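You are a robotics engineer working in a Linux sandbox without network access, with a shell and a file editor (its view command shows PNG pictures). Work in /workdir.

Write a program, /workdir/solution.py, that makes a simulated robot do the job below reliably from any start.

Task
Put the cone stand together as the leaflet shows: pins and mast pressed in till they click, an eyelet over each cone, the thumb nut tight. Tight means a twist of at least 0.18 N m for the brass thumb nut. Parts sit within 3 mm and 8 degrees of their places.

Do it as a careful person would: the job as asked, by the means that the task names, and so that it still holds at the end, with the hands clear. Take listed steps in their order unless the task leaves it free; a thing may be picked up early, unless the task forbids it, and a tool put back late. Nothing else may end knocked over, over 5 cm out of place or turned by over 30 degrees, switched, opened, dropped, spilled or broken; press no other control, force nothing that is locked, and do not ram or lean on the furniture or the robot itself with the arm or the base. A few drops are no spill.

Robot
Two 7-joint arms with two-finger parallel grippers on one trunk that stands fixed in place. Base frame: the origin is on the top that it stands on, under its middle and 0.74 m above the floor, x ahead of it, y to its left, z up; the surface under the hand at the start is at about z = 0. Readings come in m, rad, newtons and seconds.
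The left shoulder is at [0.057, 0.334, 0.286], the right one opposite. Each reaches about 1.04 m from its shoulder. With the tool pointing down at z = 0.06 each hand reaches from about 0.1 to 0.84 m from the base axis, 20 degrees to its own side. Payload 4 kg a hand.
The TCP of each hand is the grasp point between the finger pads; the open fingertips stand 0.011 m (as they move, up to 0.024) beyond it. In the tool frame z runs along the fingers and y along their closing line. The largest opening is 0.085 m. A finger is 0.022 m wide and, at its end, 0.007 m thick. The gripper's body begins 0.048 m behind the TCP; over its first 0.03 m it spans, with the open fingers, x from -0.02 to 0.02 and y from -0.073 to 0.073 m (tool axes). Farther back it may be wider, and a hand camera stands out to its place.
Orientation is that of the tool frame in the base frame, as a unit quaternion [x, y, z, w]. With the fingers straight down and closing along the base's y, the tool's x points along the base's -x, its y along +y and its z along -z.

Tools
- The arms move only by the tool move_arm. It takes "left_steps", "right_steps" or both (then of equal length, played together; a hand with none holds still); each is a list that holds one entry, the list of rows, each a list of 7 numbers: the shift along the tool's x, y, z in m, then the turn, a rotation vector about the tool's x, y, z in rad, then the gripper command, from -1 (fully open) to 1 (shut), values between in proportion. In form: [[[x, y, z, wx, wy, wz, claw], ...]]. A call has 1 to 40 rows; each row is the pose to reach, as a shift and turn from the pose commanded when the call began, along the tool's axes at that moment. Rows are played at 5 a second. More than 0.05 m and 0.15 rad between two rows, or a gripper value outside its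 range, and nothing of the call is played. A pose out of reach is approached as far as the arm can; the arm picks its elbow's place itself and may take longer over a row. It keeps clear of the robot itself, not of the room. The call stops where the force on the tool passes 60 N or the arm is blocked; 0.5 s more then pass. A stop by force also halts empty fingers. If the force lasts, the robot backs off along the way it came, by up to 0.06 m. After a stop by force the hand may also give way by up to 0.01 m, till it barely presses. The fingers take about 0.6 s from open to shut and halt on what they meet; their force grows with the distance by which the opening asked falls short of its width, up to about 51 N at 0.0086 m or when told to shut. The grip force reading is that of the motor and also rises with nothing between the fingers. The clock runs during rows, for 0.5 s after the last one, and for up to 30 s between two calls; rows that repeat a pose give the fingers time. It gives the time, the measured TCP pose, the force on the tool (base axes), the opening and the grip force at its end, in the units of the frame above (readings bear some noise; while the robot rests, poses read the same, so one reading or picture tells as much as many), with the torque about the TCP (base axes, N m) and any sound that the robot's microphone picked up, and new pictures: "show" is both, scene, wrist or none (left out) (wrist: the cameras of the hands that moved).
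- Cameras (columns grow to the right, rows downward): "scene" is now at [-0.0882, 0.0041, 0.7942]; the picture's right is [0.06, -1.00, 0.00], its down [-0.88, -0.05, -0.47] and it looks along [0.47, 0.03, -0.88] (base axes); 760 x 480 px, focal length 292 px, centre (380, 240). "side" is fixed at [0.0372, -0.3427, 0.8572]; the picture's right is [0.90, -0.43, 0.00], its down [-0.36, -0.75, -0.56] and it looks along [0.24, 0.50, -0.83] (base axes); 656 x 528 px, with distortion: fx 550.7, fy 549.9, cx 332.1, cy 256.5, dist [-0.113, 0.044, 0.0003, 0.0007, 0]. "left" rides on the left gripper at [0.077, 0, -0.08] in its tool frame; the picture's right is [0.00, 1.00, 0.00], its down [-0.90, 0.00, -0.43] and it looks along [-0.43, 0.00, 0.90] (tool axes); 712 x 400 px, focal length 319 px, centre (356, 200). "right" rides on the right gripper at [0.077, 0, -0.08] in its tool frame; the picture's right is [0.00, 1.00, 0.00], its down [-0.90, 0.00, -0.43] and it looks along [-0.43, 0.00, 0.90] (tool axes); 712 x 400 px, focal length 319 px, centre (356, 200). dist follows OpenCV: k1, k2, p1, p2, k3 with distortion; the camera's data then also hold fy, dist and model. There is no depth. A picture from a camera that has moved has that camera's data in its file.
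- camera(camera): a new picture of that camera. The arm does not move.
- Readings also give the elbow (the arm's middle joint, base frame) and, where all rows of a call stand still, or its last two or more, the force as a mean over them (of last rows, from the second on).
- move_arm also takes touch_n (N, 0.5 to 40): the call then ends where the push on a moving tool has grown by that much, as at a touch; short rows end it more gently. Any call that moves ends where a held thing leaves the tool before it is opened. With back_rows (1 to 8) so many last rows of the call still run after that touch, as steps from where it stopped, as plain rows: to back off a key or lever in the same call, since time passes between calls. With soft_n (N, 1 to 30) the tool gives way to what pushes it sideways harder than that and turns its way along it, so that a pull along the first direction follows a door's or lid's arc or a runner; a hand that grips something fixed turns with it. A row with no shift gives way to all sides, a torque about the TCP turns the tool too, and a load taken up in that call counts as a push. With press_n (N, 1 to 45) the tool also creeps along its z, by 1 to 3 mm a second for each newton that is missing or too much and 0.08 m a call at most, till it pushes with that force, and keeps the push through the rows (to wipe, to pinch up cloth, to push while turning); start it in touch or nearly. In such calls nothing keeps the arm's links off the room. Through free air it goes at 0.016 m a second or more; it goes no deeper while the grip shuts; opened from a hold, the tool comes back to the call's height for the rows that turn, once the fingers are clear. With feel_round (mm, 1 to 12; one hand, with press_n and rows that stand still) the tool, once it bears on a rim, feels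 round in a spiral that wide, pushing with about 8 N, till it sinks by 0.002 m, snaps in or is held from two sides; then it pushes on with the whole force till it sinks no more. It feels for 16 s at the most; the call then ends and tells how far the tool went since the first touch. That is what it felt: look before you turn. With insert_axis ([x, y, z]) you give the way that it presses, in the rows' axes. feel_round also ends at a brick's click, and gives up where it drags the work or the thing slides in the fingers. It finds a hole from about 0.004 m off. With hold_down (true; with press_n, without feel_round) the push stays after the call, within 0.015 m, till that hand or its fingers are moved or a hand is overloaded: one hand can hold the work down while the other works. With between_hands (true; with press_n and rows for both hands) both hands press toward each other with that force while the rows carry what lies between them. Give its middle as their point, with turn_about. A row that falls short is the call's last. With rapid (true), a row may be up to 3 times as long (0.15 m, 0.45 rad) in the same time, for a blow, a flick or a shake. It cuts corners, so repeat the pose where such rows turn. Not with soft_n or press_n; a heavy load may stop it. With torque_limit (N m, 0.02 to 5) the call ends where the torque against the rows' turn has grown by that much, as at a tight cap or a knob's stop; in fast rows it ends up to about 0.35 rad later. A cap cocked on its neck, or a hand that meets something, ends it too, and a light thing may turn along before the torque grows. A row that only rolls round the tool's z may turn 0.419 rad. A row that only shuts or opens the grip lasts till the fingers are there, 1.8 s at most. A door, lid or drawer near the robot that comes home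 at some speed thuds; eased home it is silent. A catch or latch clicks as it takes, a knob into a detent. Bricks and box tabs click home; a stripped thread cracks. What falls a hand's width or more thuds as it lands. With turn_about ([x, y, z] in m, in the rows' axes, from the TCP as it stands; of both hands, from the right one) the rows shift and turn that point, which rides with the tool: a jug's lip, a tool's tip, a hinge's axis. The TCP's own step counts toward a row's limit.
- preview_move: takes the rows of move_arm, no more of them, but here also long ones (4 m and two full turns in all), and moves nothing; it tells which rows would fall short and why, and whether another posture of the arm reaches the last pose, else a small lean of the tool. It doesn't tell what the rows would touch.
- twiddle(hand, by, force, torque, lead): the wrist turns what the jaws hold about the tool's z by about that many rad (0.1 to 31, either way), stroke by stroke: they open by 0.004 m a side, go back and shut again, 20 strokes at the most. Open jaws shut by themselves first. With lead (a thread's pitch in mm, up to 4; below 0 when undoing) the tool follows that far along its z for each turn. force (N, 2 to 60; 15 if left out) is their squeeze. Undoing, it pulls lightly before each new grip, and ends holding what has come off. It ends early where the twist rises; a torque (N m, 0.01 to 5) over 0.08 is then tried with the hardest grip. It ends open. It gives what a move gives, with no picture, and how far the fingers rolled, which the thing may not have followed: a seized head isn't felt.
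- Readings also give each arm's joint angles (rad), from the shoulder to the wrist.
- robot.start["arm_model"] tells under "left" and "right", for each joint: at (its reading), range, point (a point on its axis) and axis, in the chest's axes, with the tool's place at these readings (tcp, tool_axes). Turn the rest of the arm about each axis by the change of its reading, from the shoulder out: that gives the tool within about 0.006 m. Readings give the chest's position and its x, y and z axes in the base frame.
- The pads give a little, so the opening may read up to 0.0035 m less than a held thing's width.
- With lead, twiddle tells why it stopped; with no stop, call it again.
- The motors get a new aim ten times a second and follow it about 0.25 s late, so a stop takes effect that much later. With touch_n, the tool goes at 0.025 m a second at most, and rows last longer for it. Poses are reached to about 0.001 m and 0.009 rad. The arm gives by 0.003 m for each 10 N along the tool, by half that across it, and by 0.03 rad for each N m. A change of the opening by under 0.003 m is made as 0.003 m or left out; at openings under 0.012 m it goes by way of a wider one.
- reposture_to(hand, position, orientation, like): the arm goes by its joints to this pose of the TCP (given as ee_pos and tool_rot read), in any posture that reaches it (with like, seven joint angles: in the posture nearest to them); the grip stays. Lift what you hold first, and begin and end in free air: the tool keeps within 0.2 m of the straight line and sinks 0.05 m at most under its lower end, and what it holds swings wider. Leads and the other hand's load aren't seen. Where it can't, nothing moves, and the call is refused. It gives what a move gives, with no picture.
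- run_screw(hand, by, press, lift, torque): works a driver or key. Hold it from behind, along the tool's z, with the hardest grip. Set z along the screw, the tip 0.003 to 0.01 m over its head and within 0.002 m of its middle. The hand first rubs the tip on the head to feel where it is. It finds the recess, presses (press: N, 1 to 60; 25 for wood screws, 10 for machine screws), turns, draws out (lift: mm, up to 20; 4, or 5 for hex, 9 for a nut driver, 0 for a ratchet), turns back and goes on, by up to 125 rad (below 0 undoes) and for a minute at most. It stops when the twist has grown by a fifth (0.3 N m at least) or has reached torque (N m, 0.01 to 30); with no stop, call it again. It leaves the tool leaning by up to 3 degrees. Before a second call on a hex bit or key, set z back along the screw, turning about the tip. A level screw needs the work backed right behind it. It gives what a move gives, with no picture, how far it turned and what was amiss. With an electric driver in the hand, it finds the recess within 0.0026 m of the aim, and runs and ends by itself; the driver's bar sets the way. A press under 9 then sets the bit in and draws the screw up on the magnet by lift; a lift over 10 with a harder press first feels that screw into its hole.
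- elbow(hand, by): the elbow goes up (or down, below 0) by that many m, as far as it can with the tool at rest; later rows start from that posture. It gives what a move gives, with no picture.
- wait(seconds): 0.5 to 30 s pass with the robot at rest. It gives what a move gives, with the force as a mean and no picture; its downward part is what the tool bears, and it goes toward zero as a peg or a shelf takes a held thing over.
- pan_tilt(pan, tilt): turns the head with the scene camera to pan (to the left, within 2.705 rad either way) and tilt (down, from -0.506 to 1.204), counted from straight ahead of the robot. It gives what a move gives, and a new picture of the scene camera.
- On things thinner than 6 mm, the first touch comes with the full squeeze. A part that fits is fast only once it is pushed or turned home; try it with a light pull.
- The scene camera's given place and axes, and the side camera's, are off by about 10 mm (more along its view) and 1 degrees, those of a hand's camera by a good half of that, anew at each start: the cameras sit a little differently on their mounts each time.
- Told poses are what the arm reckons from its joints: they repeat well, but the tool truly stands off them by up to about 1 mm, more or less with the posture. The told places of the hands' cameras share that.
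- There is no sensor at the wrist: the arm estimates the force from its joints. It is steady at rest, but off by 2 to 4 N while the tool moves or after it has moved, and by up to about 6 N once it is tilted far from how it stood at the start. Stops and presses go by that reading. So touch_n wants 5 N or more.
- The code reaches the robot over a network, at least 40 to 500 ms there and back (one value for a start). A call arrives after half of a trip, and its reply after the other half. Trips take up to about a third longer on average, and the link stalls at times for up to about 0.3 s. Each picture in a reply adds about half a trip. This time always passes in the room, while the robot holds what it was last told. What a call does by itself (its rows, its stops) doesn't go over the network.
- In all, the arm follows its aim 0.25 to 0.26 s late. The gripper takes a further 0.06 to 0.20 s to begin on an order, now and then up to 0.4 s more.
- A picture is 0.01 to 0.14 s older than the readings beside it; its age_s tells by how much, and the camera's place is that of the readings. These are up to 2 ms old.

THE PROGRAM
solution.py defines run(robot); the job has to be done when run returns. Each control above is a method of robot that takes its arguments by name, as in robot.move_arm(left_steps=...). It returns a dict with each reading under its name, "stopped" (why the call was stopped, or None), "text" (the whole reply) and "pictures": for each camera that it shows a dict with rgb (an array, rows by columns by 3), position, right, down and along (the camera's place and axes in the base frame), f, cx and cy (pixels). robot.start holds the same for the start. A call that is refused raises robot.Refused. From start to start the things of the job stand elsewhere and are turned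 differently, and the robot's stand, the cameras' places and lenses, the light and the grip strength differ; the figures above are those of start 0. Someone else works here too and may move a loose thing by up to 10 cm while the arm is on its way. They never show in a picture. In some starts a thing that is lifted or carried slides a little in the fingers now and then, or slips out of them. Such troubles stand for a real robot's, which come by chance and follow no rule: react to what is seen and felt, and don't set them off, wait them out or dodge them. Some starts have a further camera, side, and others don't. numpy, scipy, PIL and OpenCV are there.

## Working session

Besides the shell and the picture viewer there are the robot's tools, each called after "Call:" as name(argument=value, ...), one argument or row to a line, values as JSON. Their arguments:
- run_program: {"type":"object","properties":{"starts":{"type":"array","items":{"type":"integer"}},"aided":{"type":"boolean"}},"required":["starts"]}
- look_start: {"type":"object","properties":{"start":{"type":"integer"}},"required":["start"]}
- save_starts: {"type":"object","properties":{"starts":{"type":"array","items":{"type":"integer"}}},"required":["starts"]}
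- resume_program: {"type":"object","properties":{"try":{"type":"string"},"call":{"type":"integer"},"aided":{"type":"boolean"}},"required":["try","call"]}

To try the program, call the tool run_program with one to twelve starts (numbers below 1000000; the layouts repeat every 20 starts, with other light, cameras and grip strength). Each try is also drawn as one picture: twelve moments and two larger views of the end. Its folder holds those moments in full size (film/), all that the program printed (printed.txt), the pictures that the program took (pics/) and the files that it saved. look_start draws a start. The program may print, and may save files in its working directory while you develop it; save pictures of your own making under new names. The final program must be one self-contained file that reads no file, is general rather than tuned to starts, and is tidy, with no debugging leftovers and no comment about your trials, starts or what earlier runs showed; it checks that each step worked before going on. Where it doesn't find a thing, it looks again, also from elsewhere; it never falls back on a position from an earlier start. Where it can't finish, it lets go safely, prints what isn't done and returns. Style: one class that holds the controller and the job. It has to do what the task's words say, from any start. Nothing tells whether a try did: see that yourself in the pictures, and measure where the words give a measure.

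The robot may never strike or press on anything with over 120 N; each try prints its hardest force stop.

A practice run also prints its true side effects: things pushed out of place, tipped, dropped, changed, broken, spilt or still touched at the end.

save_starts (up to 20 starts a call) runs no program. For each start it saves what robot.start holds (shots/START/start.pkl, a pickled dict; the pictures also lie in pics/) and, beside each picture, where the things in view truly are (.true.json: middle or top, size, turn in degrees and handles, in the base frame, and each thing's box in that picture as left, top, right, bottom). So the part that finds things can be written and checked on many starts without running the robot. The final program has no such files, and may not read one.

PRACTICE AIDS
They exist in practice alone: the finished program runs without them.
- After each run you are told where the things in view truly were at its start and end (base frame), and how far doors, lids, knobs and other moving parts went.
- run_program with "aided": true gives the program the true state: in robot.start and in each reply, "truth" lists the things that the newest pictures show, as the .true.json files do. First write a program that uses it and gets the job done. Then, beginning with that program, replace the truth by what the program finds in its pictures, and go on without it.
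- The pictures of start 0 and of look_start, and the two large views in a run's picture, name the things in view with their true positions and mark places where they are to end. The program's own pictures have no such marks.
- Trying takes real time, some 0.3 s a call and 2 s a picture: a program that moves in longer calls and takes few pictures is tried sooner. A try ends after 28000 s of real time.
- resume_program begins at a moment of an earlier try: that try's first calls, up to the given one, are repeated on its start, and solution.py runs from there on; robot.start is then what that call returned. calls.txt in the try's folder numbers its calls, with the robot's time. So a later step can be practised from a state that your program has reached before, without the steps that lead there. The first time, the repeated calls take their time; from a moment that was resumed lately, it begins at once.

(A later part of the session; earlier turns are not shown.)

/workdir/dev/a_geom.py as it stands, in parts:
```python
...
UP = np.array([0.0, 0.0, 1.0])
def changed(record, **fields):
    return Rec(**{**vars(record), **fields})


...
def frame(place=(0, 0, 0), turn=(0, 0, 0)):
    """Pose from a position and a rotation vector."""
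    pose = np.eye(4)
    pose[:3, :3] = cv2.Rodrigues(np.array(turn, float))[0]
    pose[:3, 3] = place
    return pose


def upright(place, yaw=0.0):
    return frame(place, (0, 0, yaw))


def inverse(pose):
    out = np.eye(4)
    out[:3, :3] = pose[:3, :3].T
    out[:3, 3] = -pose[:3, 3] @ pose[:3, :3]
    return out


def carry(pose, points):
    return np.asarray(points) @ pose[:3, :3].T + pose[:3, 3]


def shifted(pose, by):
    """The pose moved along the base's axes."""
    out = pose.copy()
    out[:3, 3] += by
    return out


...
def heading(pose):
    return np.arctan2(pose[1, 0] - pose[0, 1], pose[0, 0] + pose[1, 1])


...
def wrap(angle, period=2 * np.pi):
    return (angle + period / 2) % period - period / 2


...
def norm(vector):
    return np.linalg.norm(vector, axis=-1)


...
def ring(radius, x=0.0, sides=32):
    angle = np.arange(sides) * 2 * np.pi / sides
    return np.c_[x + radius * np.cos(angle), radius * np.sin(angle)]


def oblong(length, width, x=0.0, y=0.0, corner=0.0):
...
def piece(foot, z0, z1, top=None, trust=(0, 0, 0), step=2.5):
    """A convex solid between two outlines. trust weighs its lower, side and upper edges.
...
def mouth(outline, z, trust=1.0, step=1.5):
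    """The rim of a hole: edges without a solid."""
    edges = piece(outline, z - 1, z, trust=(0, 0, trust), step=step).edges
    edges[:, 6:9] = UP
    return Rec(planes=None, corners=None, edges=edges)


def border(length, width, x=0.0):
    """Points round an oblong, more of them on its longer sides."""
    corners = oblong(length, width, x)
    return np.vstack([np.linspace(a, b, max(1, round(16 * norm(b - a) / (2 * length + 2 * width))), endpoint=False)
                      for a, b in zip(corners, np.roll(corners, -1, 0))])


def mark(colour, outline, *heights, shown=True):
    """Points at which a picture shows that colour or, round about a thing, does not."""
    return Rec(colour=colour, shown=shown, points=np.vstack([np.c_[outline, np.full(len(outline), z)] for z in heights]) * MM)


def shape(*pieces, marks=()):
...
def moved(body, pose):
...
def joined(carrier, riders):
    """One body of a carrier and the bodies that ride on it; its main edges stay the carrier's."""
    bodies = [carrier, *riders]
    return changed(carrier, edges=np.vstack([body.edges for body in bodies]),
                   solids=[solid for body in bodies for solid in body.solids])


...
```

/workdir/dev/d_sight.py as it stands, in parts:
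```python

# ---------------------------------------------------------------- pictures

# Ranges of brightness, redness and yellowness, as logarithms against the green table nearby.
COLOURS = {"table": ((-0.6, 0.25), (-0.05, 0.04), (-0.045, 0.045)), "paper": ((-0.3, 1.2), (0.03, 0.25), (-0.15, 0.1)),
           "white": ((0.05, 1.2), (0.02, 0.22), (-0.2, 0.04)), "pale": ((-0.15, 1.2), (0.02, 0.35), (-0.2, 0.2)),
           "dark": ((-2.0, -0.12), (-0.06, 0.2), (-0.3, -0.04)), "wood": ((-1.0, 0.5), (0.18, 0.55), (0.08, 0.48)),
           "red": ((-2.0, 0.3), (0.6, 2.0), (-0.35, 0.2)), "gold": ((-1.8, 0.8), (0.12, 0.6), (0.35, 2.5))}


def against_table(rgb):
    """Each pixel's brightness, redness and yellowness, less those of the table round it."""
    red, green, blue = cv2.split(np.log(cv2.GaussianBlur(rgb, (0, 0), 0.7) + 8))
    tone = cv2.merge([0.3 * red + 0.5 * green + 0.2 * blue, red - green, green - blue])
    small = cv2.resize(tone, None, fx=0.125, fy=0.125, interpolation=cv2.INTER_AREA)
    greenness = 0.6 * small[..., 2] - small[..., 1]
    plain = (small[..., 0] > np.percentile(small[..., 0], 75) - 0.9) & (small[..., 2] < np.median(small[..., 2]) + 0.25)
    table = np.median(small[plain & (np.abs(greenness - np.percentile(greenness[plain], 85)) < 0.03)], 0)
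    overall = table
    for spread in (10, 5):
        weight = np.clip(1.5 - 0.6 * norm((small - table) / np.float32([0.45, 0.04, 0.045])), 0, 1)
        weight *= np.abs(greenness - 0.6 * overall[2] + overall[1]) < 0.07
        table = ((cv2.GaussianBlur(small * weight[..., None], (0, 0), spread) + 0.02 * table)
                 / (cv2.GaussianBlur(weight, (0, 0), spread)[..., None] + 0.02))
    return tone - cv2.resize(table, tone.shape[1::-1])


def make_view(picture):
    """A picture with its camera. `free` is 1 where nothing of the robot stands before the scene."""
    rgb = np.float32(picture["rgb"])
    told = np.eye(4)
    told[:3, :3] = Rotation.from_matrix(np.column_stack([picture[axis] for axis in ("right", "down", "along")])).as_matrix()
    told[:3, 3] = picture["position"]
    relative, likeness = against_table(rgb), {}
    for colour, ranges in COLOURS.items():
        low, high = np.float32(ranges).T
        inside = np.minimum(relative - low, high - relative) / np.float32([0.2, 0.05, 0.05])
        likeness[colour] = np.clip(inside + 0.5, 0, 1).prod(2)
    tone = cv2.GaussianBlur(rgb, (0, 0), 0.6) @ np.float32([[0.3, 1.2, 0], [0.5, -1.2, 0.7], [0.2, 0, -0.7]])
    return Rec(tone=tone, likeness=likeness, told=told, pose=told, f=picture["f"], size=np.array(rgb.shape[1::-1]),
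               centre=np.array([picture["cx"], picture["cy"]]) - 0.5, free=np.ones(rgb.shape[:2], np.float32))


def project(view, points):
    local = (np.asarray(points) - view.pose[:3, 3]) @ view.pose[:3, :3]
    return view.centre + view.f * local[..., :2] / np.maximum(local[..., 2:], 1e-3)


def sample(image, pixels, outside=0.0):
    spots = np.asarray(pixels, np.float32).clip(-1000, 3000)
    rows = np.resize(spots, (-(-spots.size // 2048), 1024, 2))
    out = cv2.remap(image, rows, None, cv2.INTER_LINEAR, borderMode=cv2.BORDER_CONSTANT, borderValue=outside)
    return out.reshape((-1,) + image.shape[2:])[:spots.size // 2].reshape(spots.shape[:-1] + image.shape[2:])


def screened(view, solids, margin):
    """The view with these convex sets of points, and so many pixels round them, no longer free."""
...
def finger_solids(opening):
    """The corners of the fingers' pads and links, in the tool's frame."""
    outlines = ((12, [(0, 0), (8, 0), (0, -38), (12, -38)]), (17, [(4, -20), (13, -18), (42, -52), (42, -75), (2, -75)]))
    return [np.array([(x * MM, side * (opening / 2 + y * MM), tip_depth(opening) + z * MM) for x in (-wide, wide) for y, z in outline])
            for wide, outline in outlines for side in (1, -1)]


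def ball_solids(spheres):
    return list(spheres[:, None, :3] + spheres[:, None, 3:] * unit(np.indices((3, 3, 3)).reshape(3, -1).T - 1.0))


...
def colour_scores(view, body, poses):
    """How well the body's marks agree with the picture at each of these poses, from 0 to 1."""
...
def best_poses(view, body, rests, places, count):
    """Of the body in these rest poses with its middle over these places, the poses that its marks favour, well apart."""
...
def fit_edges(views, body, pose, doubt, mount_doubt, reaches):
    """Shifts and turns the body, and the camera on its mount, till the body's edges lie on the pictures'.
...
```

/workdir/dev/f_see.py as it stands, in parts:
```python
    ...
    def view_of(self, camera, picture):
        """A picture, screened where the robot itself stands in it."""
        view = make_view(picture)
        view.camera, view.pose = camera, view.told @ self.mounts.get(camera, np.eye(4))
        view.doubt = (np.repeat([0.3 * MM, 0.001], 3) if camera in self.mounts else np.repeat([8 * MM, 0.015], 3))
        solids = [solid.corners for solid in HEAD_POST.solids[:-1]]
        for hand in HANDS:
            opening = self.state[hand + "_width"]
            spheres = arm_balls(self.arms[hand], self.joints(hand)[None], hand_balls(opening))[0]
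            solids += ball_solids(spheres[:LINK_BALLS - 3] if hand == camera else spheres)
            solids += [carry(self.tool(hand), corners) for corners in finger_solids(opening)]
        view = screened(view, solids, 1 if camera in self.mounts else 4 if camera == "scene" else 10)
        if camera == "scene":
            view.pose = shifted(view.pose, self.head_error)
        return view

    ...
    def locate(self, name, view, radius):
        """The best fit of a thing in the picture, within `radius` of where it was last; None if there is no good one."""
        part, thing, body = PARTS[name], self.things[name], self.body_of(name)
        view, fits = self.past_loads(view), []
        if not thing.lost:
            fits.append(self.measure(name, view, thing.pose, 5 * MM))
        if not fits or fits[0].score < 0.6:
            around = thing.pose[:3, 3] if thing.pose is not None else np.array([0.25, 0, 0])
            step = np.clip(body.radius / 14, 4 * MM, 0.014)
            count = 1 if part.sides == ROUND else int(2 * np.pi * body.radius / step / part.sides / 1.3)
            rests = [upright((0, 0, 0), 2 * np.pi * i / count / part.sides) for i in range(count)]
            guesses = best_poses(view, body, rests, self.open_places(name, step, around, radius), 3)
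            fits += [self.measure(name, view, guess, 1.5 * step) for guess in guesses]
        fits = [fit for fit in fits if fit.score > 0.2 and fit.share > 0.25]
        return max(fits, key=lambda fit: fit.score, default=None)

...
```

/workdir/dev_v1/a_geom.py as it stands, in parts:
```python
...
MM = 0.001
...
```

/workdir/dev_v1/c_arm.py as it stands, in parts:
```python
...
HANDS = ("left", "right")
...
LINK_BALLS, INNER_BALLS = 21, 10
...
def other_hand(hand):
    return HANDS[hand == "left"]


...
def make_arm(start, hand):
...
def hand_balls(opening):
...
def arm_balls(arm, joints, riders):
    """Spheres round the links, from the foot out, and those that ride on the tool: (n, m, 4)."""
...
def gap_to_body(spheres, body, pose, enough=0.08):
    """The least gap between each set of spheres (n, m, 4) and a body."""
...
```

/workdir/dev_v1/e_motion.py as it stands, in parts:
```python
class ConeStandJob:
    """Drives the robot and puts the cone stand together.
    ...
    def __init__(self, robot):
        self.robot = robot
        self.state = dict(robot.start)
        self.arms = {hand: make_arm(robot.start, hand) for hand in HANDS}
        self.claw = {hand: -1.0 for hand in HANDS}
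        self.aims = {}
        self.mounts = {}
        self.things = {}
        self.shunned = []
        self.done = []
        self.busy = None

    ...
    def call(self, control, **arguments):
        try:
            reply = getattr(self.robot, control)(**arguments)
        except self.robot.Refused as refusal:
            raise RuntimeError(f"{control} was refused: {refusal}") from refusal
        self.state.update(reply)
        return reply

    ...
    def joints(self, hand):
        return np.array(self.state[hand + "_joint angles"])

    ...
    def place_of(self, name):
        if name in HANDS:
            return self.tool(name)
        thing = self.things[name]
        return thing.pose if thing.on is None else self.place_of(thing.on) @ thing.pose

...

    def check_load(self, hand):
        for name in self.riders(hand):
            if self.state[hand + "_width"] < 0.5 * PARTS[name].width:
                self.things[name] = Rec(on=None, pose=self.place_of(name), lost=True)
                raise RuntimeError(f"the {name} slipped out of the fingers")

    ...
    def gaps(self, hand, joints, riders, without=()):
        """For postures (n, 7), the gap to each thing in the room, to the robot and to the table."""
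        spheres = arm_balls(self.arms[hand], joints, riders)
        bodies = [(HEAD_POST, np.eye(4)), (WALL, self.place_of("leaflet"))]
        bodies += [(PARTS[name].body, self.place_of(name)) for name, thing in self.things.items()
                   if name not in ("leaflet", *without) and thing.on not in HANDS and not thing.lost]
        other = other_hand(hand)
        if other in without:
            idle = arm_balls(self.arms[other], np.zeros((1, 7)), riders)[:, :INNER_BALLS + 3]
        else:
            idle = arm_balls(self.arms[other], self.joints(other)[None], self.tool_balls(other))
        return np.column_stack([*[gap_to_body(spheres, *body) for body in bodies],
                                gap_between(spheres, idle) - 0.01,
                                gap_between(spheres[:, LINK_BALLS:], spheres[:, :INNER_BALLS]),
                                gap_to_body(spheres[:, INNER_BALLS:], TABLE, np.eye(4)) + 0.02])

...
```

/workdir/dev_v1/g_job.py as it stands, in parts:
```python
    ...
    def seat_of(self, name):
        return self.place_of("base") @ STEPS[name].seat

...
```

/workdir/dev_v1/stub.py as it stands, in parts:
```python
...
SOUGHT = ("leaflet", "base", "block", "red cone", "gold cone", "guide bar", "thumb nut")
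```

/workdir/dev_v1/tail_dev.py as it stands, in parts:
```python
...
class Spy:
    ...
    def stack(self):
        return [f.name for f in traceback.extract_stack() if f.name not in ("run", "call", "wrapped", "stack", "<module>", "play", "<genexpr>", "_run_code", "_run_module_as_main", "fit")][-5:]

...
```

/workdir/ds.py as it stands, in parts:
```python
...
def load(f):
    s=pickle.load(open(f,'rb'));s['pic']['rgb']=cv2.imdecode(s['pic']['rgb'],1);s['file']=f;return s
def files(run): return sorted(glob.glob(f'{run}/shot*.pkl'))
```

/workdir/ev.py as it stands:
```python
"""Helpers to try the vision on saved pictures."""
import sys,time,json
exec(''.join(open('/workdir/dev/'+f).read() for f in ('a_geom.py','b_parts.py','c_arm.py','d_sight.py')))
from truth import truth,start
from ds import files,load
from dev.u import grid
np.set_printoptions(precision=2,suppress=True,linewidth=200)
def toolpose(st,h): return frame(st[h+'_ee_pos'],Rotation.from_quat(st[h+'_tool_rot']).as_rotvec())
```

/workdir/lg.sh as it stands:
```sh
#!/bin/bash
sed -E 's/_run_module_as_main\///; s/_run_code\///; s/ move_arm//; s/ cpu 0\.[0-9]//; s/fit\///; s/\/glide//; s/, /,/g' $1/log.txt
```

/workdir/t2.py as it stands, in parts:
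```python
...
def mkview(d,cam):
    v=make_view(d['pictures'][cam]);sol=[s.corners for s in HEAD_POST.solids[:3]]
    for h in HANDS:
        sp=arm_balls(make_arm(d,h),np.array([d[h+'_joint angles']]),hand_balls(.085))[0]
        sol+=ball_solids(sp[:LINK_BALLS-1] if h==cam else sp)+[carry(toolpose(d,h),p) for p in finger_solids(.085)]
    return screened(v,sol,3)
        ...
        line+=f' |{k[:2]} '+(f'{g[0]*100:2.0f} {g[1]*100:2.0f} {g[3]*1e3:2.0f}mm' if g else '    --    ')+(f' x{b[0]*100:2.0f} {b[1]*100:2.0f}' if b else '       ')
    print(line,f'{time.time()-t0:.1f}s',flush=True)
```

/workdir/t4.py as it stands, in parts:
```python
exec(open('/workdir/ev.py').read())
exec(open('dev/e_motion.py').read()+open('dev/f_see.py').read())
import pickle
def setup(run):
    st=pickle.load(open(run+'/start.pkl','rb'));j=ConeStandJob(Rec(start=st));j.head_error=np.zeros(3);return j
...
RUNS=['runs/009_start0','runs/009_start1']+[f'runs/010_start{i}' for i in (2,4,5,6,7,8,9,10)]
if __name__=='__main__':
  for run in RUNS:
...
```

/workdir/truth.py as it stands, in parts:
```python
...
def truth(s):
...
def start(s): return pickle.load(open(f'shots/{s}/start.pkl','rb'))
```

```bash
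cd /workdir && cat > dev/b_parts.py <<'E'


# ---------------------------------------------------------------- the parts, each with its foot at z = 0

def cone(colour):
    return shape(piece(ring(21.1), 0, 0.4, trust=(0, 0, 1)), piece(ring(20.5), 0.4, 9.6, ring(18)),
                 piece(ring(18.9), 9.6, 57.8, ring(14.55), trust=(1, 1, 0.5)), piece(ring(14.55), 57.8, 61, ring(10.8)),
                 piece(ring(10.8), 61, 66, ring(9.6), trust=(1, 0, 1)), mouth(ring(4.55), 66),
                 marks=[mark(colour, ring(12.5, sides=8), 18, 36), mark("pale", ring(7, sides=6), 65),
                        mark(colour, ring(36, sides=12), 0, shown=False)])


BASE = shape(piece(oblong(170, 110, corner=20), 0, 10, trust=(0.3, 0, 1), step=4),
             piece(oblong(24, 24), 10, 35, trust=(0.2, 0.2, 0.5)), mouth(oblong(12.4, 12.4), 35),
             *[piece(ring(11, x), 10, 22, trust=(0.2, 0.2, 0.2)) for x in (-55, 55)],
             *[mouth(ring(4.1, x, 20), 22) for x in (-55, 55)],
             marks=[mark("white", border(146, 92), 8), mark("white", border(192, 132), 5, shown=False)])
BLOCK = shape(piece(oblong(160, 60), 0, 32, trust=(0.5, 0.5, 1), step=3),
              marks=[mark("wood", border(148, 48), 6, 29), mark("wood", border(204, 104), 16, shown=False)])
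PIN = shape(piece(ring(4, sides=16), 0, 11, trust=(1, 1, 0), step=1.5), piece(ring(19.3, sides=48), 11, 11.4, trust=(0, 0, 1)),
            piece(ring(18), 11.4, 13, ring(16)), piece(ring(3.95, sides=16), 13, 68, trust=(0, 1, 0)),
            piece(ring(3.95, sides=16), 68, 71, ring(1.7, sides=16), trust=(0, 0.5, 0.5)),
            marks=[mark("dark", ring(13, sides=8), 12), mark("dark", ring(0, sides=1), 25, 38, 51, 64),
                   mark("dark", ring(26, sides=12), 12, shown=False)])
MAST = shape(piece(oblong(11.9, 11.9), 0, 170.6, trust=(4, 0.4, 4)),
             piece(oblong(7.2, 7.2), 170.6, 178.8, trust=(0, 1, 2), step=1.5),
             piece(ring(3.1, sides=16), 178.8, 185.2, trust=(0, 1, 0), step=1.5),
             piece(ring(3.1, sides=16), 185.2, 186.2, ring(2, sides=16), trust=(0, 0, 1)))
BAR = shape(piece(oblong(102, 12), 1, 7.8, trust=(0.5, 0, 1)), piece(oblong(19.8, 19.8), 0, 9, trust=(0.5, 0.5, 1)),
            mouth(oblong(8.4, 8.4), 9), *[piece(ring(8.1, x), 0, 9, trust=(0.2, 0.2, 1)) for x in (-55, 55)],
            *[mouth(ring(2.8, x, 16), 8.3) for x in (-55, 55)],
            marks=[mark("dark", border(80, 3), 5), mark("pale", np.vstack([ring(5, x, 4) for x in (-55, 55)]), 8),
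                   mark("dark", border(140, 34), 4, shown=False)])
NUT = shape(piece(ring(7), 0, 7.4), piece(ring(12.6), 7.4, 16, trust=(0.3, 0.5, 0)),
            piece(ring(12.6), 16, 17.3, ring(11.65), trust=(0, 0, 1)), mouth(ring(3.15, sides=16), 17.3),
            marks=[mark("brass", ring(8, sides=8), 14), mark("brass", ring(20, sides=12), 10, shown=False)])
LEAFLET = shape(piece(oblong(420, 193), 0, 265, oblong(420, 1, y=56.5), trust=(0.5, 1, 1), step=10),
                marks=[mark("paper", np.linspace((-195, -88), (195, -88), 10), 14),
                       mark("paper", [(-198, 0), (198, 0), (-198, -20), (198, -20)], 130),
                       mark("table", np.linspace((-200, -112), (200, -112), 10), 0),
                       mark("table", [(x, y) for x in (-232, 232) for y in (-90, -60)], 0)])
# In the leaflet's frame: the wall behind it, and the leaflet with the strip beside it where others stand.
WALL = shape(piece(oblong(4000, 200, y=185), 0, 1500),
             piece(oblong(1440, 200, x=-500), 0, 272, oblong(1440, 50, x=-500, y=75)))
SIDE_WALL = shape(piece(oblong(400, 4000, x=200), 0, 1500))
TABLE = shape(piece(oblong(4000, 4000), -200, 0))
HEAD_POST = shape(piece(ring(46, sides=12), 0, 90), piece(oblong(190, 52, x=-37), 88, 125),
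                  piece(oblong(34, 28, x=-3), 125, 600, oblong(34, 28, x=-113)),
                  piece(oblong(34, 28, x=-113), 600, 760, oblong(34, 28, x=-150)), piece(oblong(140, 180, x=-120), 740, 880))


def loose(body, sides, width, tips, entry, seat, along=0, clicks=False):
    """A part to fit, in mm. sides: how many turns about its axis look alike; width: what the fingers
    close on; tips: the fingertips' height on it; entry and seat: the height of its foot where it
    meets its counterpart and where it ends; along: its place on the base's long axis."""
    return Rec(body=body, sides=sides, width=width * MM, opening=(1.3 * width + 18) * MM, tips=tips * MM,
               entry=entry * MM, seat=upright((along * MM, 0, seat * MM)), clicks=clicks)


ROUND = 24
STEPS = {
    "first pin": loose(PIN, ROUND, width=8, tips=16, entry=23, seat=12, along=-55, clicks=True),
    "second pin": loose(PIN, ROUND, width=8, tips=16, entry=23, seat=12, along=55, clicks=True),
    "red cone": loose(cone("red"), ROUND, width=34, tips=20, entry=83, seat=26, along=-55),
    "gold cone": loose(cone("gold"), ROUND, width=34, tips=20, entry=83, seat=26, along=55),
    "mast": loose(MAST, 4, width=12, tips=126, entry=35, seat=11, clicks=True),
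    "guide bar": loose(BAR, 2, width=20, tips=1.5, entry=197, seat=181.5),
    "thumb nut": loose(NUT, ROUND, width=25, tips=6, entry=197, seat=190.5),
}
PARTS = {"base": Rec(body=BASE, sides=2), "block": Rec(body=BLOCK, sides=1), "leaflet": Rec(body=LEAFLET, sides=1), **STEPS}
IN_BLOCK = {"first pin": upright((-55 * MM, 0, 21 * MM)), "second pin": upright((0, 0, 21 * MM)),
            "mast": upright((55 * MM, 0, 8 * MM))}
E
python3 - <<'E'
s=open('/workdir/dev/d_sight.py').read()
a=s.index('COLOURS = ');b=s.index('def against_table')
s=s[:a]+'''COLOURS = {"table": ((-0.6, 0.25), (-0.05, 0.04), (-0.045, 0.045)), "paper": ((-0.3, 1.2), (0.03, 0.25), (-0.15, 0.1)),
           "white": ((-0.05, 1.2), (0.02, 0.22), (-0.2, 0.04)), "pale": ((-0.15, 1.2), (0.02, 0.35), (-0.2, 0.2)),
           "dark": ((-2.0, -0.12), (-0.06, 0.2), (-0.3, -0.04)), "wood": ((-1.0, 0.5), (0.18, 0.55), (0.08, 0.48)),
           "red": ((-2.0, 0.3), (0.6, 2.0), (-0.35, 0.2)), "gold": ((-1.8, 1.0), (0.12, 0.6), (0.35, 2.5)),
           "glint": ((0.4, 2.0), (0.0, 0.4), (0.03, 2.5))}


'''+s[b:]
s=s.replace('''    tone = cv2.GaussianBlur(rgb, (0, 0), 0.6)''','''    likeness["brass"] = np.maximum(likeness["gold"], likeness["glint"])
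    tone = cv2.GaussianBlur(rgb, (0, 0), 0.6)''')
open('/workdir/dev/d_sight.py','w').write(s)
s=open('/workdir/dev/f_see.py').read()
s=s.replace("HEAD_POST.solids[:-1]","HEAD_POST.solids[:3]").replace("fit.share > 0.25","fit.share > 0.12")
open('/workdir/dev/f_see.py','w').write(s)
E
rm runs/*/mounts.pkl; time OMP_NUM_THREADS=1 python3 t6.py
```

```text
runs/009_start1/shot028.pkl ('held', 'mast') [ 2.27 -0.42 -2.45] 0.79 1 0.7
runs/010_start4/shot007.pkl ('held', 'first pin') [-2.61 -0.08  1.78] 0.99 0 0.8
runs/010_start4/shot008.pkl ('held', 'first pin') [-2.58  0.23  1.71] 0.97 0 1.2
runs/010_start4/shot012.pkl ('held', 'second pin') [-2.25  0.01  1.61] 0.99 0 0.8
runs/010_start4/shot013.pkl ('held', 'second pin') [-1.93 -0.03  2.28] 0.94 0 0.9
runs/010_start6/shot008.pkl ('held', 'first pin') [-1.3  -0.1   3.86] 0.85 0 1.6
runs/010_start6/shot012.pkl ('held', 'second pin') [-2.74  0.6   3.89] 0.84 0 2.2
runs/010_start9/shot008.pkl ('held', 'first pin') [-0.68 -0.35  4.24] 0.78 0 1.1
runs/010_start9/shot028.pkl ('held', 'mast') [ 1.15  0.31 -3.08] 0.79 0 0.8
('held', 'first pin') 21 mean [-0.91 -0.07  0.87  0.88  0.88  0.34  0.68] sd [0.79 0.54 1.23] min [0.77 0.77 0.2 ]
('held', 'gold cone') 18 mean [-0.14 -0.07 -0.36  0.85  0.85  0.68  0.45] sd [0.72 0.51 0.36] min [0.79 0.79 0.24]
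('held', 'guide bar') 18 mean [-0.17 -0.1  -0.05  0.8   0.8   0.81  0.44] sd [0.91 0.4  0.61] min [0.65 0.65 0.45]
('held', 'mast') 18 mean [ 0.66  0.1  -0.32  0.83  0.83  0.53  0.65] sd [0.87 0.4  1.25] min [0.73 0.73 0.44]
('held', 'red cone') 18 mean [-0.29 -0.2  -0.22  0.87  0.87  0.71  0.35] sd [0.71 0.49 0.34] min [0.79 0.79 0.56]
('held', 'second pin') 20 mean [-1.17 -0.08  0.92  0.89  0.89  0.32  0.78] sd [0.58 0.52 0.99] min [0.7 0.7 0.2]
('held', 'thumb nut') 16 mean [ 0.36 -0.13 -0.48  0.91  0.91  0.69  0.46] sd [0.74 0.4  0.68] min [0.82 0.82 0.35]
('pick', 'first pin') 20 mean [-0.18 -0.12  0.    0.69  0.84  0.69  0.  ] sd [0.73 0.92 0.  ] min [0.49 0.75 0.43]
('pick', 'gold cone') 18 mean [-0.31 -0.2   0.    0.63  0.89  1.    0.  ] sd [0.92 0.64 0.  ] min [0.5  0.85 1.  ]
('pick', 'guide bar') 18 mean [ 0.29 -0.4   0.5   0.73  0.83  1.    0.  ] sd [0.81 0.69 0.  ] min [0.48 0.76 1.  ]
('pick', 'mast') 18 mean [-0.36  0.19  0.    0.82  0.86  1.    0.  ] sd [0.6  0.65 0.  ] min [0.76 0.84 1.  ]
('pick', 'red cone') 20 mean [-0.27 -0.33 -0.    0.61  0.89  1.    0.  ] sd [0.66 0.65 0.  ] min [0.47 0.84 1.  ]
('pick', 'second pin') 20 mean [-0.04  0.02  0.03  0.71  0.85  0.63  0.  ] sd [0.86 0.47 0.07] min [0.65 0.79 0.54]
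('pick', 'thumb nut') 20 mean [ 0.18 -0.07  0.37  0.88  0.88  1.    0.  ] sd [0.7  0.91 0.05] min [0.69 0.69 1.  ]
('seat', 'first pin') 21 mean [-0.24 -0.16  0.5   0.52  0.83  0.59  0.  ] sd [0.64 0.58 0.  ] min [0.44 0.78 0.23]
('seat', 'gold cone') 18 mean [ 0.06 -0.26  0.5   0.49  0.85  0.44  0.  ] sd [0.73 0.75 0.  ] min [0.43 0.77 0.28]
('seat', 'guide bar') 18 mean [ 0.18 -0.47  0.5   0.6   0.77  0.43  0.  ] sd [0.87 0.55 0.  ] min [0.54 0.72 0.31]
('seat', 'mast') 18 mean [0.33 0.27 0.5  0.59 0.79 0.81 0.  ] sd [0.72 0.75 0.  ] min [0.5  0.7  0.66]
('seat', 'red cone') 18 mean [-0.25 -0.01  0.5   0.51  0.89  0.37  0.  ] sd [0.63 0.55 0.  ] min [0.48 0.82 0.25]
('seat', 'second pin') 20 mean [-0.15 -0.29  0.5   0.48  0.8   0.56  0.  ] sd [0.7  0.9  0.02] min [0.4  0.7  0.19]
('seat', 'thumb nut') 16 mean [0.07 0.32 0.48 0.55 0.74 0.86 0.  ] sd [0.72 0.47 0.04] min [0.42 0.71 0.71]
real	1m29.998s
user	1m26.642s
sys	0m1.424s
```

```bash
cd /workdir && python3 - <<'E'
s=open('dev/b_parts.py').read()
s=s.replace('''piece(ring(19.3, sides=48), 11, 11.4, trust=(0, 0, 1)),
            piece(ring(18), 11.4, 13, ring(16)), piece(ring(3.95, sides=16), 13, 68, trust=(0, 1, 0)),''','''piece(ring(19, sides=48), 11, 14, trust=(1, 0, 0.5)),
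            piece(ring(3.95, sides=16), 14, 68, trust=(0, 1, 0)),''')
s+='''SOUGHT = ("base", "leaflet", "block", "red cone", "gold cone", "guide bar", "thumb nut")
'''
open('dev/b_parts.py','w').write(s)

s=open('dev/e_motion.py').read()
s=s.replace('''        self.things = {}
''','''        self.things = {name: Rec(on=None, pose=None, lost=True) for name in SOUGHT}
        self.things.update({name: Rec(on="block", pose=pose, lost=False) for name, pose in IN_BLOCK.items()})
        self.head_error = None
        self.table_end = 1.0
        self.decoys = []
''')
s=s.replace('''    def check_load(self, hand):''','''    def standing(self, without=()):
        """The body and pose of each thing whose place is known and that no hand holds."""
        return [(PARTS[name].body, self.place_of(name)) for name, thing in self.things.items()
                if name not in without and thing.on not in HANDS and not self.things[thing.on or name].lost]

    def walls(self):
        """The wall behind the leaflet, and the room beyond the table's right end."""
        leaflet = self.things["leaflet"]
        return [] if leaflet.lost else [(WALL, leaflet.pose), (SIDE_WALL, leaflet.pose @ frame((self.table_end, 0, 0)))]

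    def check_load(self, hand):''')
a=s.index('        bodies = [(HEAD_POST');b=s.index('        other = other_hand(hand)\n        if other in without')
s=s[:a]+'''        bodies = [(HEAD_POST, np.eye(4)), *self.walls(), *self.standing(("leaflet", *without))]
'''+s[b:]
open('dev/e_motion.py','w').write(s)
E
cat > dev/f_see.py <<'E'

    # ------------------------------------------------------------ seeing

    def view_of(self, camera, picture):
        """A picture, screened where the robot itself stands in it."""
        view = make_view(picture)
        view.camera, view.pose = camera, view.told @ self.mounts.get(camera, np.eye(4))
        view.doubt = np.repeat([0.3 * MM, 0.001] if camera in self.mounts else [8 * MM, 0.015], 3)
        solids = [solid.corners for solid in HEAD_POST.solids[:3]]
        for hand in HANDS:
            opening = self.state[hand + "_width"]
            spheres = arm_balls(self.arms[hand], self.joints(hand)[None], hand_balls(opening))[0]
            solids += ball_solids(spheres[:LINK_BALLS - 3] if hand == camera else spheres)
            solids += [carry(self.tool(hand), corners) for corners in finger_solids(opening)]
        view = screened(view, solids, 1 if camera in self.mounts else 4 if camera == "scene" else 10)
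        if camera == "scene" and self.head_error is not None:
            view.pose = shifted(view.pose, self.head_error)
        return view

    def look(self, camera):
        return self.view_of(camera, self.call("camera", camera=camera)["pictures"][camera])

    def body_of(self, name):
        """A thing with all that rides on it. The pins in the block tell which way round it lies."""
        riders = [moved(PARTS[rider].body, self.things[rider].pose) for rider in self.riders(name)]
        body = joined(PARTS[name].body, riders)
        if name == "block":
            body.marks = body.marks + [group for rider in riders for group in rider.marks[:1]]
        return body

    def past_loads(self, view):
        """The view, screened where the hands hold something."""
        return screened(view, [carry(self.place_of(name), solid.corners) for hand in HANDS for name in self.riders(hand)
                               for solid in PARTS[name].body.solids], 3)

    def open_places(self, name, camera, step, around, radius):
        """Places on the table, near a point, that no other thing takes up."""
        places = np.stack(np.meshgrid(np.arange(-0.15, 0.8, step), np.arange(-0.85, 0.7, step), [0]), -1).reshape(-1, 3)
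        places = places[norm(places - around) < radius]
        for place in [place for decoy, place in self.decoys if decoy == name and camera == "scene"]:
            places = places[norm(places[:, :2] - place[:2]) > 0.02]
        spheres = np.c_[places + 8 * MM * UP, np.zeros(len(places))][:, None]
        for body, pose in self.standing((name, *self.riders(name))) + self.walls()[:name != "leaflet"]:
            spheres = spheres[gap_to_body(spheres, body, pose) > 2 * MM]
        return spheres[:, 0, :3] * [1, 1, 0]

    def locate(self, name, view, radius):
        """The best fit of a thing in the picture, within `radius` of where it was last; None without a good one."""
        part, thing, body, view = PARTS[name], self.things[name], self.body_of(name), self.past_loads(view)
        fits = []
        if not thing.lost:
            fit = fit_on_table(view, body, thing.pose, 5 * MM)
            if fit.support > 0.55 and fit.colour > 0.15 and fit.share > 0.12:
                if fit.support > 0.7:
                    return fit
                fits.append(changed(fit, score=fit.score + 0.1))
        last = next((pose for pose in (thing.pose, self.things["base"].pose) if pose is not None), frame((0.25, 0, 0)))
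        step = np.clip(body.radius / 14, 4 * MM, 0.014)
        span = np.pi / 2 if thing.pose is not None else np.pi / part.sides
        yaws = [0] if part.sides == ROUND else heading(last) + np.arange(-span, span, 1.3 * step / body.radius)
        places = self.open_places(name, view.camera, step, last[:3, 3] * [1, 1, 0], radius)
        for guess in best_poses(view, body, [upright((0, 0, 0), yaw) for yaw in yaws], places, 4):
            fit = fit_on_table(view, body, guess, 1.5 * step)
            if fit.support > 0.55 and fit.score > 0.33 and fit.share > 0.3:
                fits.append(fit)
        return max(fits, key=lambda fit: fit.score - 0.6 * norm(fit.pose[:2, 3] - last[:2, 3]), default=None)

    def note(self, name, fit):
        """Keeps a thing's place. The first that a hand sees shows how far off the head's camera is."""
        thing, camera = self.things[name], fit.view.camera
        if camera in HANDS and self.head_error is None and not thing.lost and name != "leaflet":
            self.head_error = fit.pose[:3, 3] - thing.pose[:3, 3]
            for other in self.things.values():
                if other.on is None and not other.lost:
                    other.pose = shifted(other.pose, self.head_error)
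        self.things[name] = Rec(on=None, pose=fit.pose, lost=False, seen_by=camera)

    def search(self, name, view):
        """Looks for a lost thing all over a picture."""
        fit = self.locate(name, view, 0.7)
        if fit is not None:
            self.note(name, fit)
        return fit is not None

    def spot(self, name, view):
        """Measures a thing, or its carrier, that a hand's picture should show; gives the fit, or None if it is gone."""
        name = self.things[name].on or name
        thing, fit = self.things[name], self.locate(name, view, 0.16)
        if fit is None:
            thing.lost = True
            if thing.seen_by == "scene":
                self.decoys.append((name, thing.pose[:3, 3]))
        else:
            self.note(name, fit)
        self.refresh(view, name)
        return fit

    def refresh(self, view, but=None):
        """Measures anew whatever stands in plain view of a hand."""
        for name, thing in self.things.items():
            if name != but and thing.on is None and not thing.lost:
                pixels = project(view, carry(thing.pose, PARTS[name].body.edges[:, :3]))
                if sample(view.free, pixels).mean() > (0.2 if name == "leaflet" else 0.7):
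                    fit = self.locate(name, view, 0.05 if name == "leaflet" else 0.13)
                    if fit is not None:
                        self.note(name, fit)

    def measure_table(self, view):
        """Finds how far the table is seen to reach on the leaflet's right."""
        along = np.arange(0.25, 1.0, 0.01)
        points = np.stack(np.meshgrid(along, np.arange(-0.4, 0.05, 0.01), [0], indexing="ij"), -1)[:, :, 0]
        pixels = project(view, carry(self.place_of("leaflet"), points))
        seen = (sample(view.likeness["table"] * view.free, pixels) > 0.5).sum(1) > 5
        self.table_end = along[seen].max(initial=along[0])

    def adjust_mount(self, hand, fits):
        """Finds the seat of the hand's camera that makes these fits of the base agree."""
        seen = [project(fit.view, carry(fit.pose, BASE.corners)) for fit in fits]

        def guess(values):
            return ([changed(fit.view, pose=fit.view.told @ frame(values[:3], values[3:6])) for fit in fits],
                    fits[-1].pose @ upright((*values[6:8], 0), values[8]))

        def errors(values):
            views, base = guess(values)
            misses = [project(view, carry(base, BASE.corners)) - pixels for view, pixels in zip(views, seen)]
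            return np.r_[np.ravel(misses) / 8, values[:6] / views[0].doubt]

        views, base = guess(least_squares(errors, np.zeros(9)).x)
        fit = fit_edges(views, self.body_of("base"), base, [0.01, 0.01, 0, 0, 0, 0.1], views[0].doubt, [5, 3.5, 3, 2, 1.5, 1.5])
        if fit.support < 0.55:
            raise RuntimeError(f"the {hand} hand's views of the base don't agree")
        self.mounts[hand] = inverse(views[0].told) @ views[0].pose @ fit.mount
        self.things["base"].pose = fit.pose

    def measure_load(self, name, view):
        """Measures how the part sits in the fingers, where it may have slid or turned."""
        thing = self.things[name]
        tool = self.tool(thing.on)
        view, body, fits = changed(view, pose=inverse(tool) @ view.pose), moved(PARTS[name].body, thing.pose), []
        for shift, turn, merit in ((0.4 * MM, 0.005, 0.05), (3 * MM, 0.05, 0.0)):
            for slide in np.arange(-4, 29, 4) * MM:
                fit = fit_edges([view], body, frame(-slide * tool[2, :3]), [shift, 0.3 * MM, 2 * MM, 0.004, turn, 0.004],
                                view.doubt, [9, 7, 5, 3, 2, 1.5, 1.5])
                fits.append(changed(fit, score=fit.support + merit - 3 * norm(fit.pose[:3, 3])))
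        best = max(fits, key=lambda fit: fit.score)
        if best.support > 0.5:
            thing.pose = best.pose @ thing.pose
        return best

    def measure_seated(self, name, view):
        """The fit of a part near its place on the base, at the height where it shows best."""
        others = [(body, pose) for body, pose in self.standing((name,)) if name == "mast" and body is BASE]
        seat = self.seat_of(name)
        body = joined(PARTS[name].body, [changed(moved(body, inverse(seat) @ pose), edges=body.edges[:0]) for body, pose in others])
        fits = [fit_edges([view], body, shifted(seat, rise * UP), [0.5 * MM, 0.5 * MM, 3 * MM, 0.01, 0.01, 0.05], view.doubt,
                          [6, 4, 3, 2, 1.5, 1.5]) for rise in np.arange(0, 13, 4) * MM]
        return max(fits, key=lambda fit: fit.support - 3 * fit.pose[2, 3])
E
cat >> dev/d_sight.py <<'E'


def fit_on_table(view, body, guess, slack):
    """Fits a body that rests on the table, from a guess that is about `slack` off, and scores the fit."""
    reach = np.clip(view.f * slack / norm(guess[:3, 3] - view.pose[:3, 3]), 2.5, 14)
    fit = fit_edges([view], body, guess, [0.01, 0.01, 0, 0, 0, 0.15], view.doubt,
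                    [reach, reach, reach / 2 + 2, 3.5, 3, 2, 1.5, 1.5])
    fit.view = changed(view, pose=view.pose @ fit.mount)
    fit.colour = colour_scores(fit.view, body, fit.pose[None])[0]
    fit.score = fit.support * fit.colour
    return fit
E
cat > t10.py <<'E'
exec(open('/workdir/ev.py').read())
exec(open('dev/e_motion.py').read()+open('dev/f_see.py').read())
KEY={'leaflet':'leaf','base':'base','block':'block','red cone':'red','gold cone':'gold','guide bar':'bar','thumb nut':'nut'}
for s in map(int,sys.argv[1:]) if sys.argv[1:] else range(20):
    d=start(s);T=truth(s);j=ConeStandJob(Rec(start=d));t0=time.time()
    v=j.view_of('scene',d['pictures']['scene'])
    for n in SOUGHT: j.search(n,v)
    j.measure_table(v)
    def rep():
        o=''
        for n,k in KEY.items():
            t=j.things[n]
            if t.lost: o+=f' {k[:2]}   --   ';continue
            e=norm(np.array(T[k][0]['centre'][:2])-t.pose[:2,3])*1e3 if k in T else -1
            y=np.degrees(wrap(heading(t.pose)-np.radians(T[k][0]['yaw']),2*np.pi/PARTS[n].sides)) if k in T and PARTS[n].sides<4 else 0
            o+=f' {k[:2]}{t.seen_by[0]}{e:3.0f}{y:4.0f}'
        return o
    a=rep()
    for h in ('right','left'): j.refresh(j.view_of(h,d['pictures'][h]))
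    sh=carry(inverse(j.place_of('leaflet')),j.arms['right'].points[0])
    print(f'{s:2d}',rep(),f'| end {j.table_end:.2f} ({j.table_end-sh[0]:.2f})',None if j.head_error is None else (j.head_error*1e3).round(),f'{time.time()-t0:.1f}s',flush=True)
E
OMP_NUM_THREADS=1 python3 t10.py
```

```text
 0  ler 23   0 bas 16  -0 bll  6  -0 res 13   0 gol  5   0 bas  8  -0 nus  5   0 | end 0.60 (0.17) [24.  5.  0.] 4.0s
 1  les 20   2 bar  8   1 bll 15   0 res  8   0 gos  8   0 bas  6   0 nus  6   0 | end 0.65 (0.17) [-8. -3.  0.] 3.9s
 2  lel  6  -1 bas  1   0 bll  9  -0 rer  5   0 gor  4   0 bal 11  -0 nur  1   0 | end 0.57 (0.19) [19. -6.  0.] 3.1s
 3  les  5   1 bas  4   0 blr  3   1 rer 11   0 gos 10   0 bar  5  -0 nur  7   0 | end 0.60 (0.30) [ 9. -9.  0.] 3.2s
 4  ler 14   2 bas 10   1 bll 10  -0 res  4   0 gos  7   0 bar  4  -0 nus  4   0 | end 0.51 (-0.03) [ 4. 15.  0.] 3.8s
 5  les 12  -3 bas  6   1 bll  3   0 rel  9   0 gor  8   0 ba   --    nur  8   0 | end 0.62 (0.58) [  8. -12.   0.] 3.2s
 6  ler  6   0 bas  8   0 blr  3   0 rer  6   0 gor  4   0 bas  5  -0 nur  3   0 | end 0.56 (0.41) [-1. -2.  0.] 3.3s
 7  les 24   0 bar  3   0 blr  4  -0 res  9   0 gos 11   0 bas  2   0 nur  6   0 | end 0.65 (0.13) [-15.   1.   0.] 3.5s
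 8  ler 12   0 bas  8   1 bls 13   1 rer  6   0 gos  7   0 bas  6   0 nur  3   0 | end 0.56 (0.11) [-5.  2.  0.] 2.6s
 9  lel  2  -1 bas  2  -0 bll  1  -0 res  4   0 gol  5   0 bas  7  -0 nus  5   0 | end 0.66 (0.24) [11.  9.  0.] 3.8s
10  ler 13  -0 bas  6   0 blr  5   1 res  5   0 gor  2   0 bas  4   0 nul  6   0 | end 0.60 (0.24) [-14.   0.   0.] 3.4s
11  les  7  -0 bas  8  -0 bll  5  -0 rel  5   0 gor  4   0 bas  6   0 nus  6   0 | end 0.63 (0.13) [-5. 14.  0.] 3.9s
12  ler 13   1 bas  7   1 bls 10   1 res  2   0 gos  8   0 bas  9   1 nur  6   0 | end 0.62 (0.26) [-11.  21.   0.] 2.8s
13  ler  4   0 bar  2   1 bls  7   0 rer  6   0 gor  3   0 bas  1   1 nus  1   0 | end 0.53 (0.31) [  2. -13.   0.] 2.9s
14  lel  6  -0 bas 12   0 bll  5  -1 rel  2   0 gol  1   0 bas 12   1 nul  1   0 | end 0.56 (0.37) [ -1. -18.   0.] 3.1s
15  les 26  -1 bar  8  -0 bll  3  -0 res  6   0 gos  8   0 bas  6  -1 nus  2   0 | end 0.68 (0.14) [-1. -2.  0.] 3.2s
16  lel  4   0 bar  2   1 bls  7  -0 res  6   0 gor  3   0 bas  3   0 nus  5   0 | end 0.63 (0.18) [-0.  1.  0.] 2.7s
17  ler  9   1 bar  3   1 blr -1   0 res  6   0 gor  5   0 bas  6   1 nus  4   0 | end 0.60 (0.17) [-21.  -3.   0.] 3.7s
18  les  7   0 bas  9   0 bls 15   1 rel  8   0 gor 14   0 bas  7  -0 nus  6   0 | end 0.58 (0.20) [ -5. -29.   0.] 2.9s
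19  lel  4   0 bas 18   2 bls 13   2 rel  4   0 gor 11   0 bar 10   0 nur  7   0 | end 0.60 (0.22) [ 44. -18.   0.] 2.8s
```

```bash
cd /workdir && ./lg.sh runs/010_start7 | tail -9 | cut -c1-330; cat > t11.py <<'E'
src=open('t4.py').read();exec(src[:src.index("if __name__")])
run='runs/010_start7';j=setup(run);s=load(files(run)[-1]);j.state.update(s['state']);L=s['things']['leaflet']['pose']
sp=arm_balls(j.arms['right'],j.joints('right')[None],hand_balls(.085))[0];p=carry(inverse(L),sp[:,:3])
print(j.joints('right'));print(np.c_[p,p[:,0]+sp[:,3]][:22].T)
for n in (4,7,8,11,15):
    d=start(n);t=truth(n)['leaf'][0];L=upright((*t['centre'][:2],0),np.radians(t['yaw']))
    sp=arm_balls(make_arm(d,'right'),np.array([d['right_joint angles']]),hand_balls(.085))[0];p=carry(inverse(L),sp[:,:3]);print(n,p[0,0].round(3),(p[:,0]+sp[:,3]).max().round(3))
E
python3 t11.py
```

```text
56 t 117 let_go/set_fingers l  [0.327,0.0374,0.0499] w 0.0283 F [0.4,-1.4,2.1] Mz 0.06  
57 t 119 let_go/reach l  [0.3265,0.037,0.1297] w 0.0283 F [0.2,-1.0,0.7] Mz 0.02  
58 shot 14 left confirm/look
59 t 132 pick/make_room/travel reposture_to r  [0.2183,-0.1882,0.4128] w 0.0852 F [-0.1,0.8,0.0] Mz -0.1 dq 0.06 q [0.663,-0.241,-0.045,1.723,-0.009,1.658,-2.335] 
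60 t 133 pick/make_room/travel reposture_to r  [0.2275,-0.2367,0.4418] w 0.0852 F [1.8,0.1,0.1] Mz 0.09 dq 0.20 q [0.456,-0.265,-0.026,1.646,-0.01,1.782,-2.325] the right upper arm leant on something,up to 54 N | hardest press of base,trunk or arm so far: 53 N | stops so far: 1 | stopped (right hand): the arm was blocked (upper 
61 t 134 pick/make_room/travel/reach r  [0.2257,-0.248,0.4308] w 0.0852 F [0.4,0.2,0.2] Mz 0.02  the right upper arm leant on something,up to 67 N | hardest press of base,trunk or arm so far: 65 N | stops so far: 2 | stopped in row 3 (right hand): the arm was blocked (upper arm on something outside); the commanded pose is now th
62 shot 15 scene 
63 shot 16 left 
64 shot 17 right 
[ 0.43 -0.27 -0.01  1.68 -0.01  1.77 -2.34]
[[ 0.5   0.5   0.5   0.5   0.5   0.51  0.53  0.54  0.55  0.57  0.58  0.59  0.61  0.56  0.51  0.46  0.41  0.36  0.31  0.31  0.31  0.34]
 [-0.1  -0.1  -0.1  -0.1  -0.1  -0.1  -0.11 -0.11 -0.12 -0.12 -0.13 -0.13 -0.14 -0.12 -0.1  -0.09 -0.07 -0.06 -0.04 -0.04 -0.04 -0.09]
 [ 0.03  0.1   0.16  0.22  0.29  0.34  0.39  0.44  0.49  0.54  0.59  0.64  0.69  0.7   0.71  0.72  0.72  0.73  0.74  0.68  0.63  0.46]
 [ 0.55  0.55  0.55  0.55  0.56  0.58  0.58  0.59  0.61  0.62  0.63  0.65  0.67  0.62  0.56  0.51  0.46  0.41  0.36  0.36  0.36  0.35]]
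4 0.527 0.591
7 0.499 0.56
8 0.454 0.519
11 0.497 0.559
15 0.518 0.58
```

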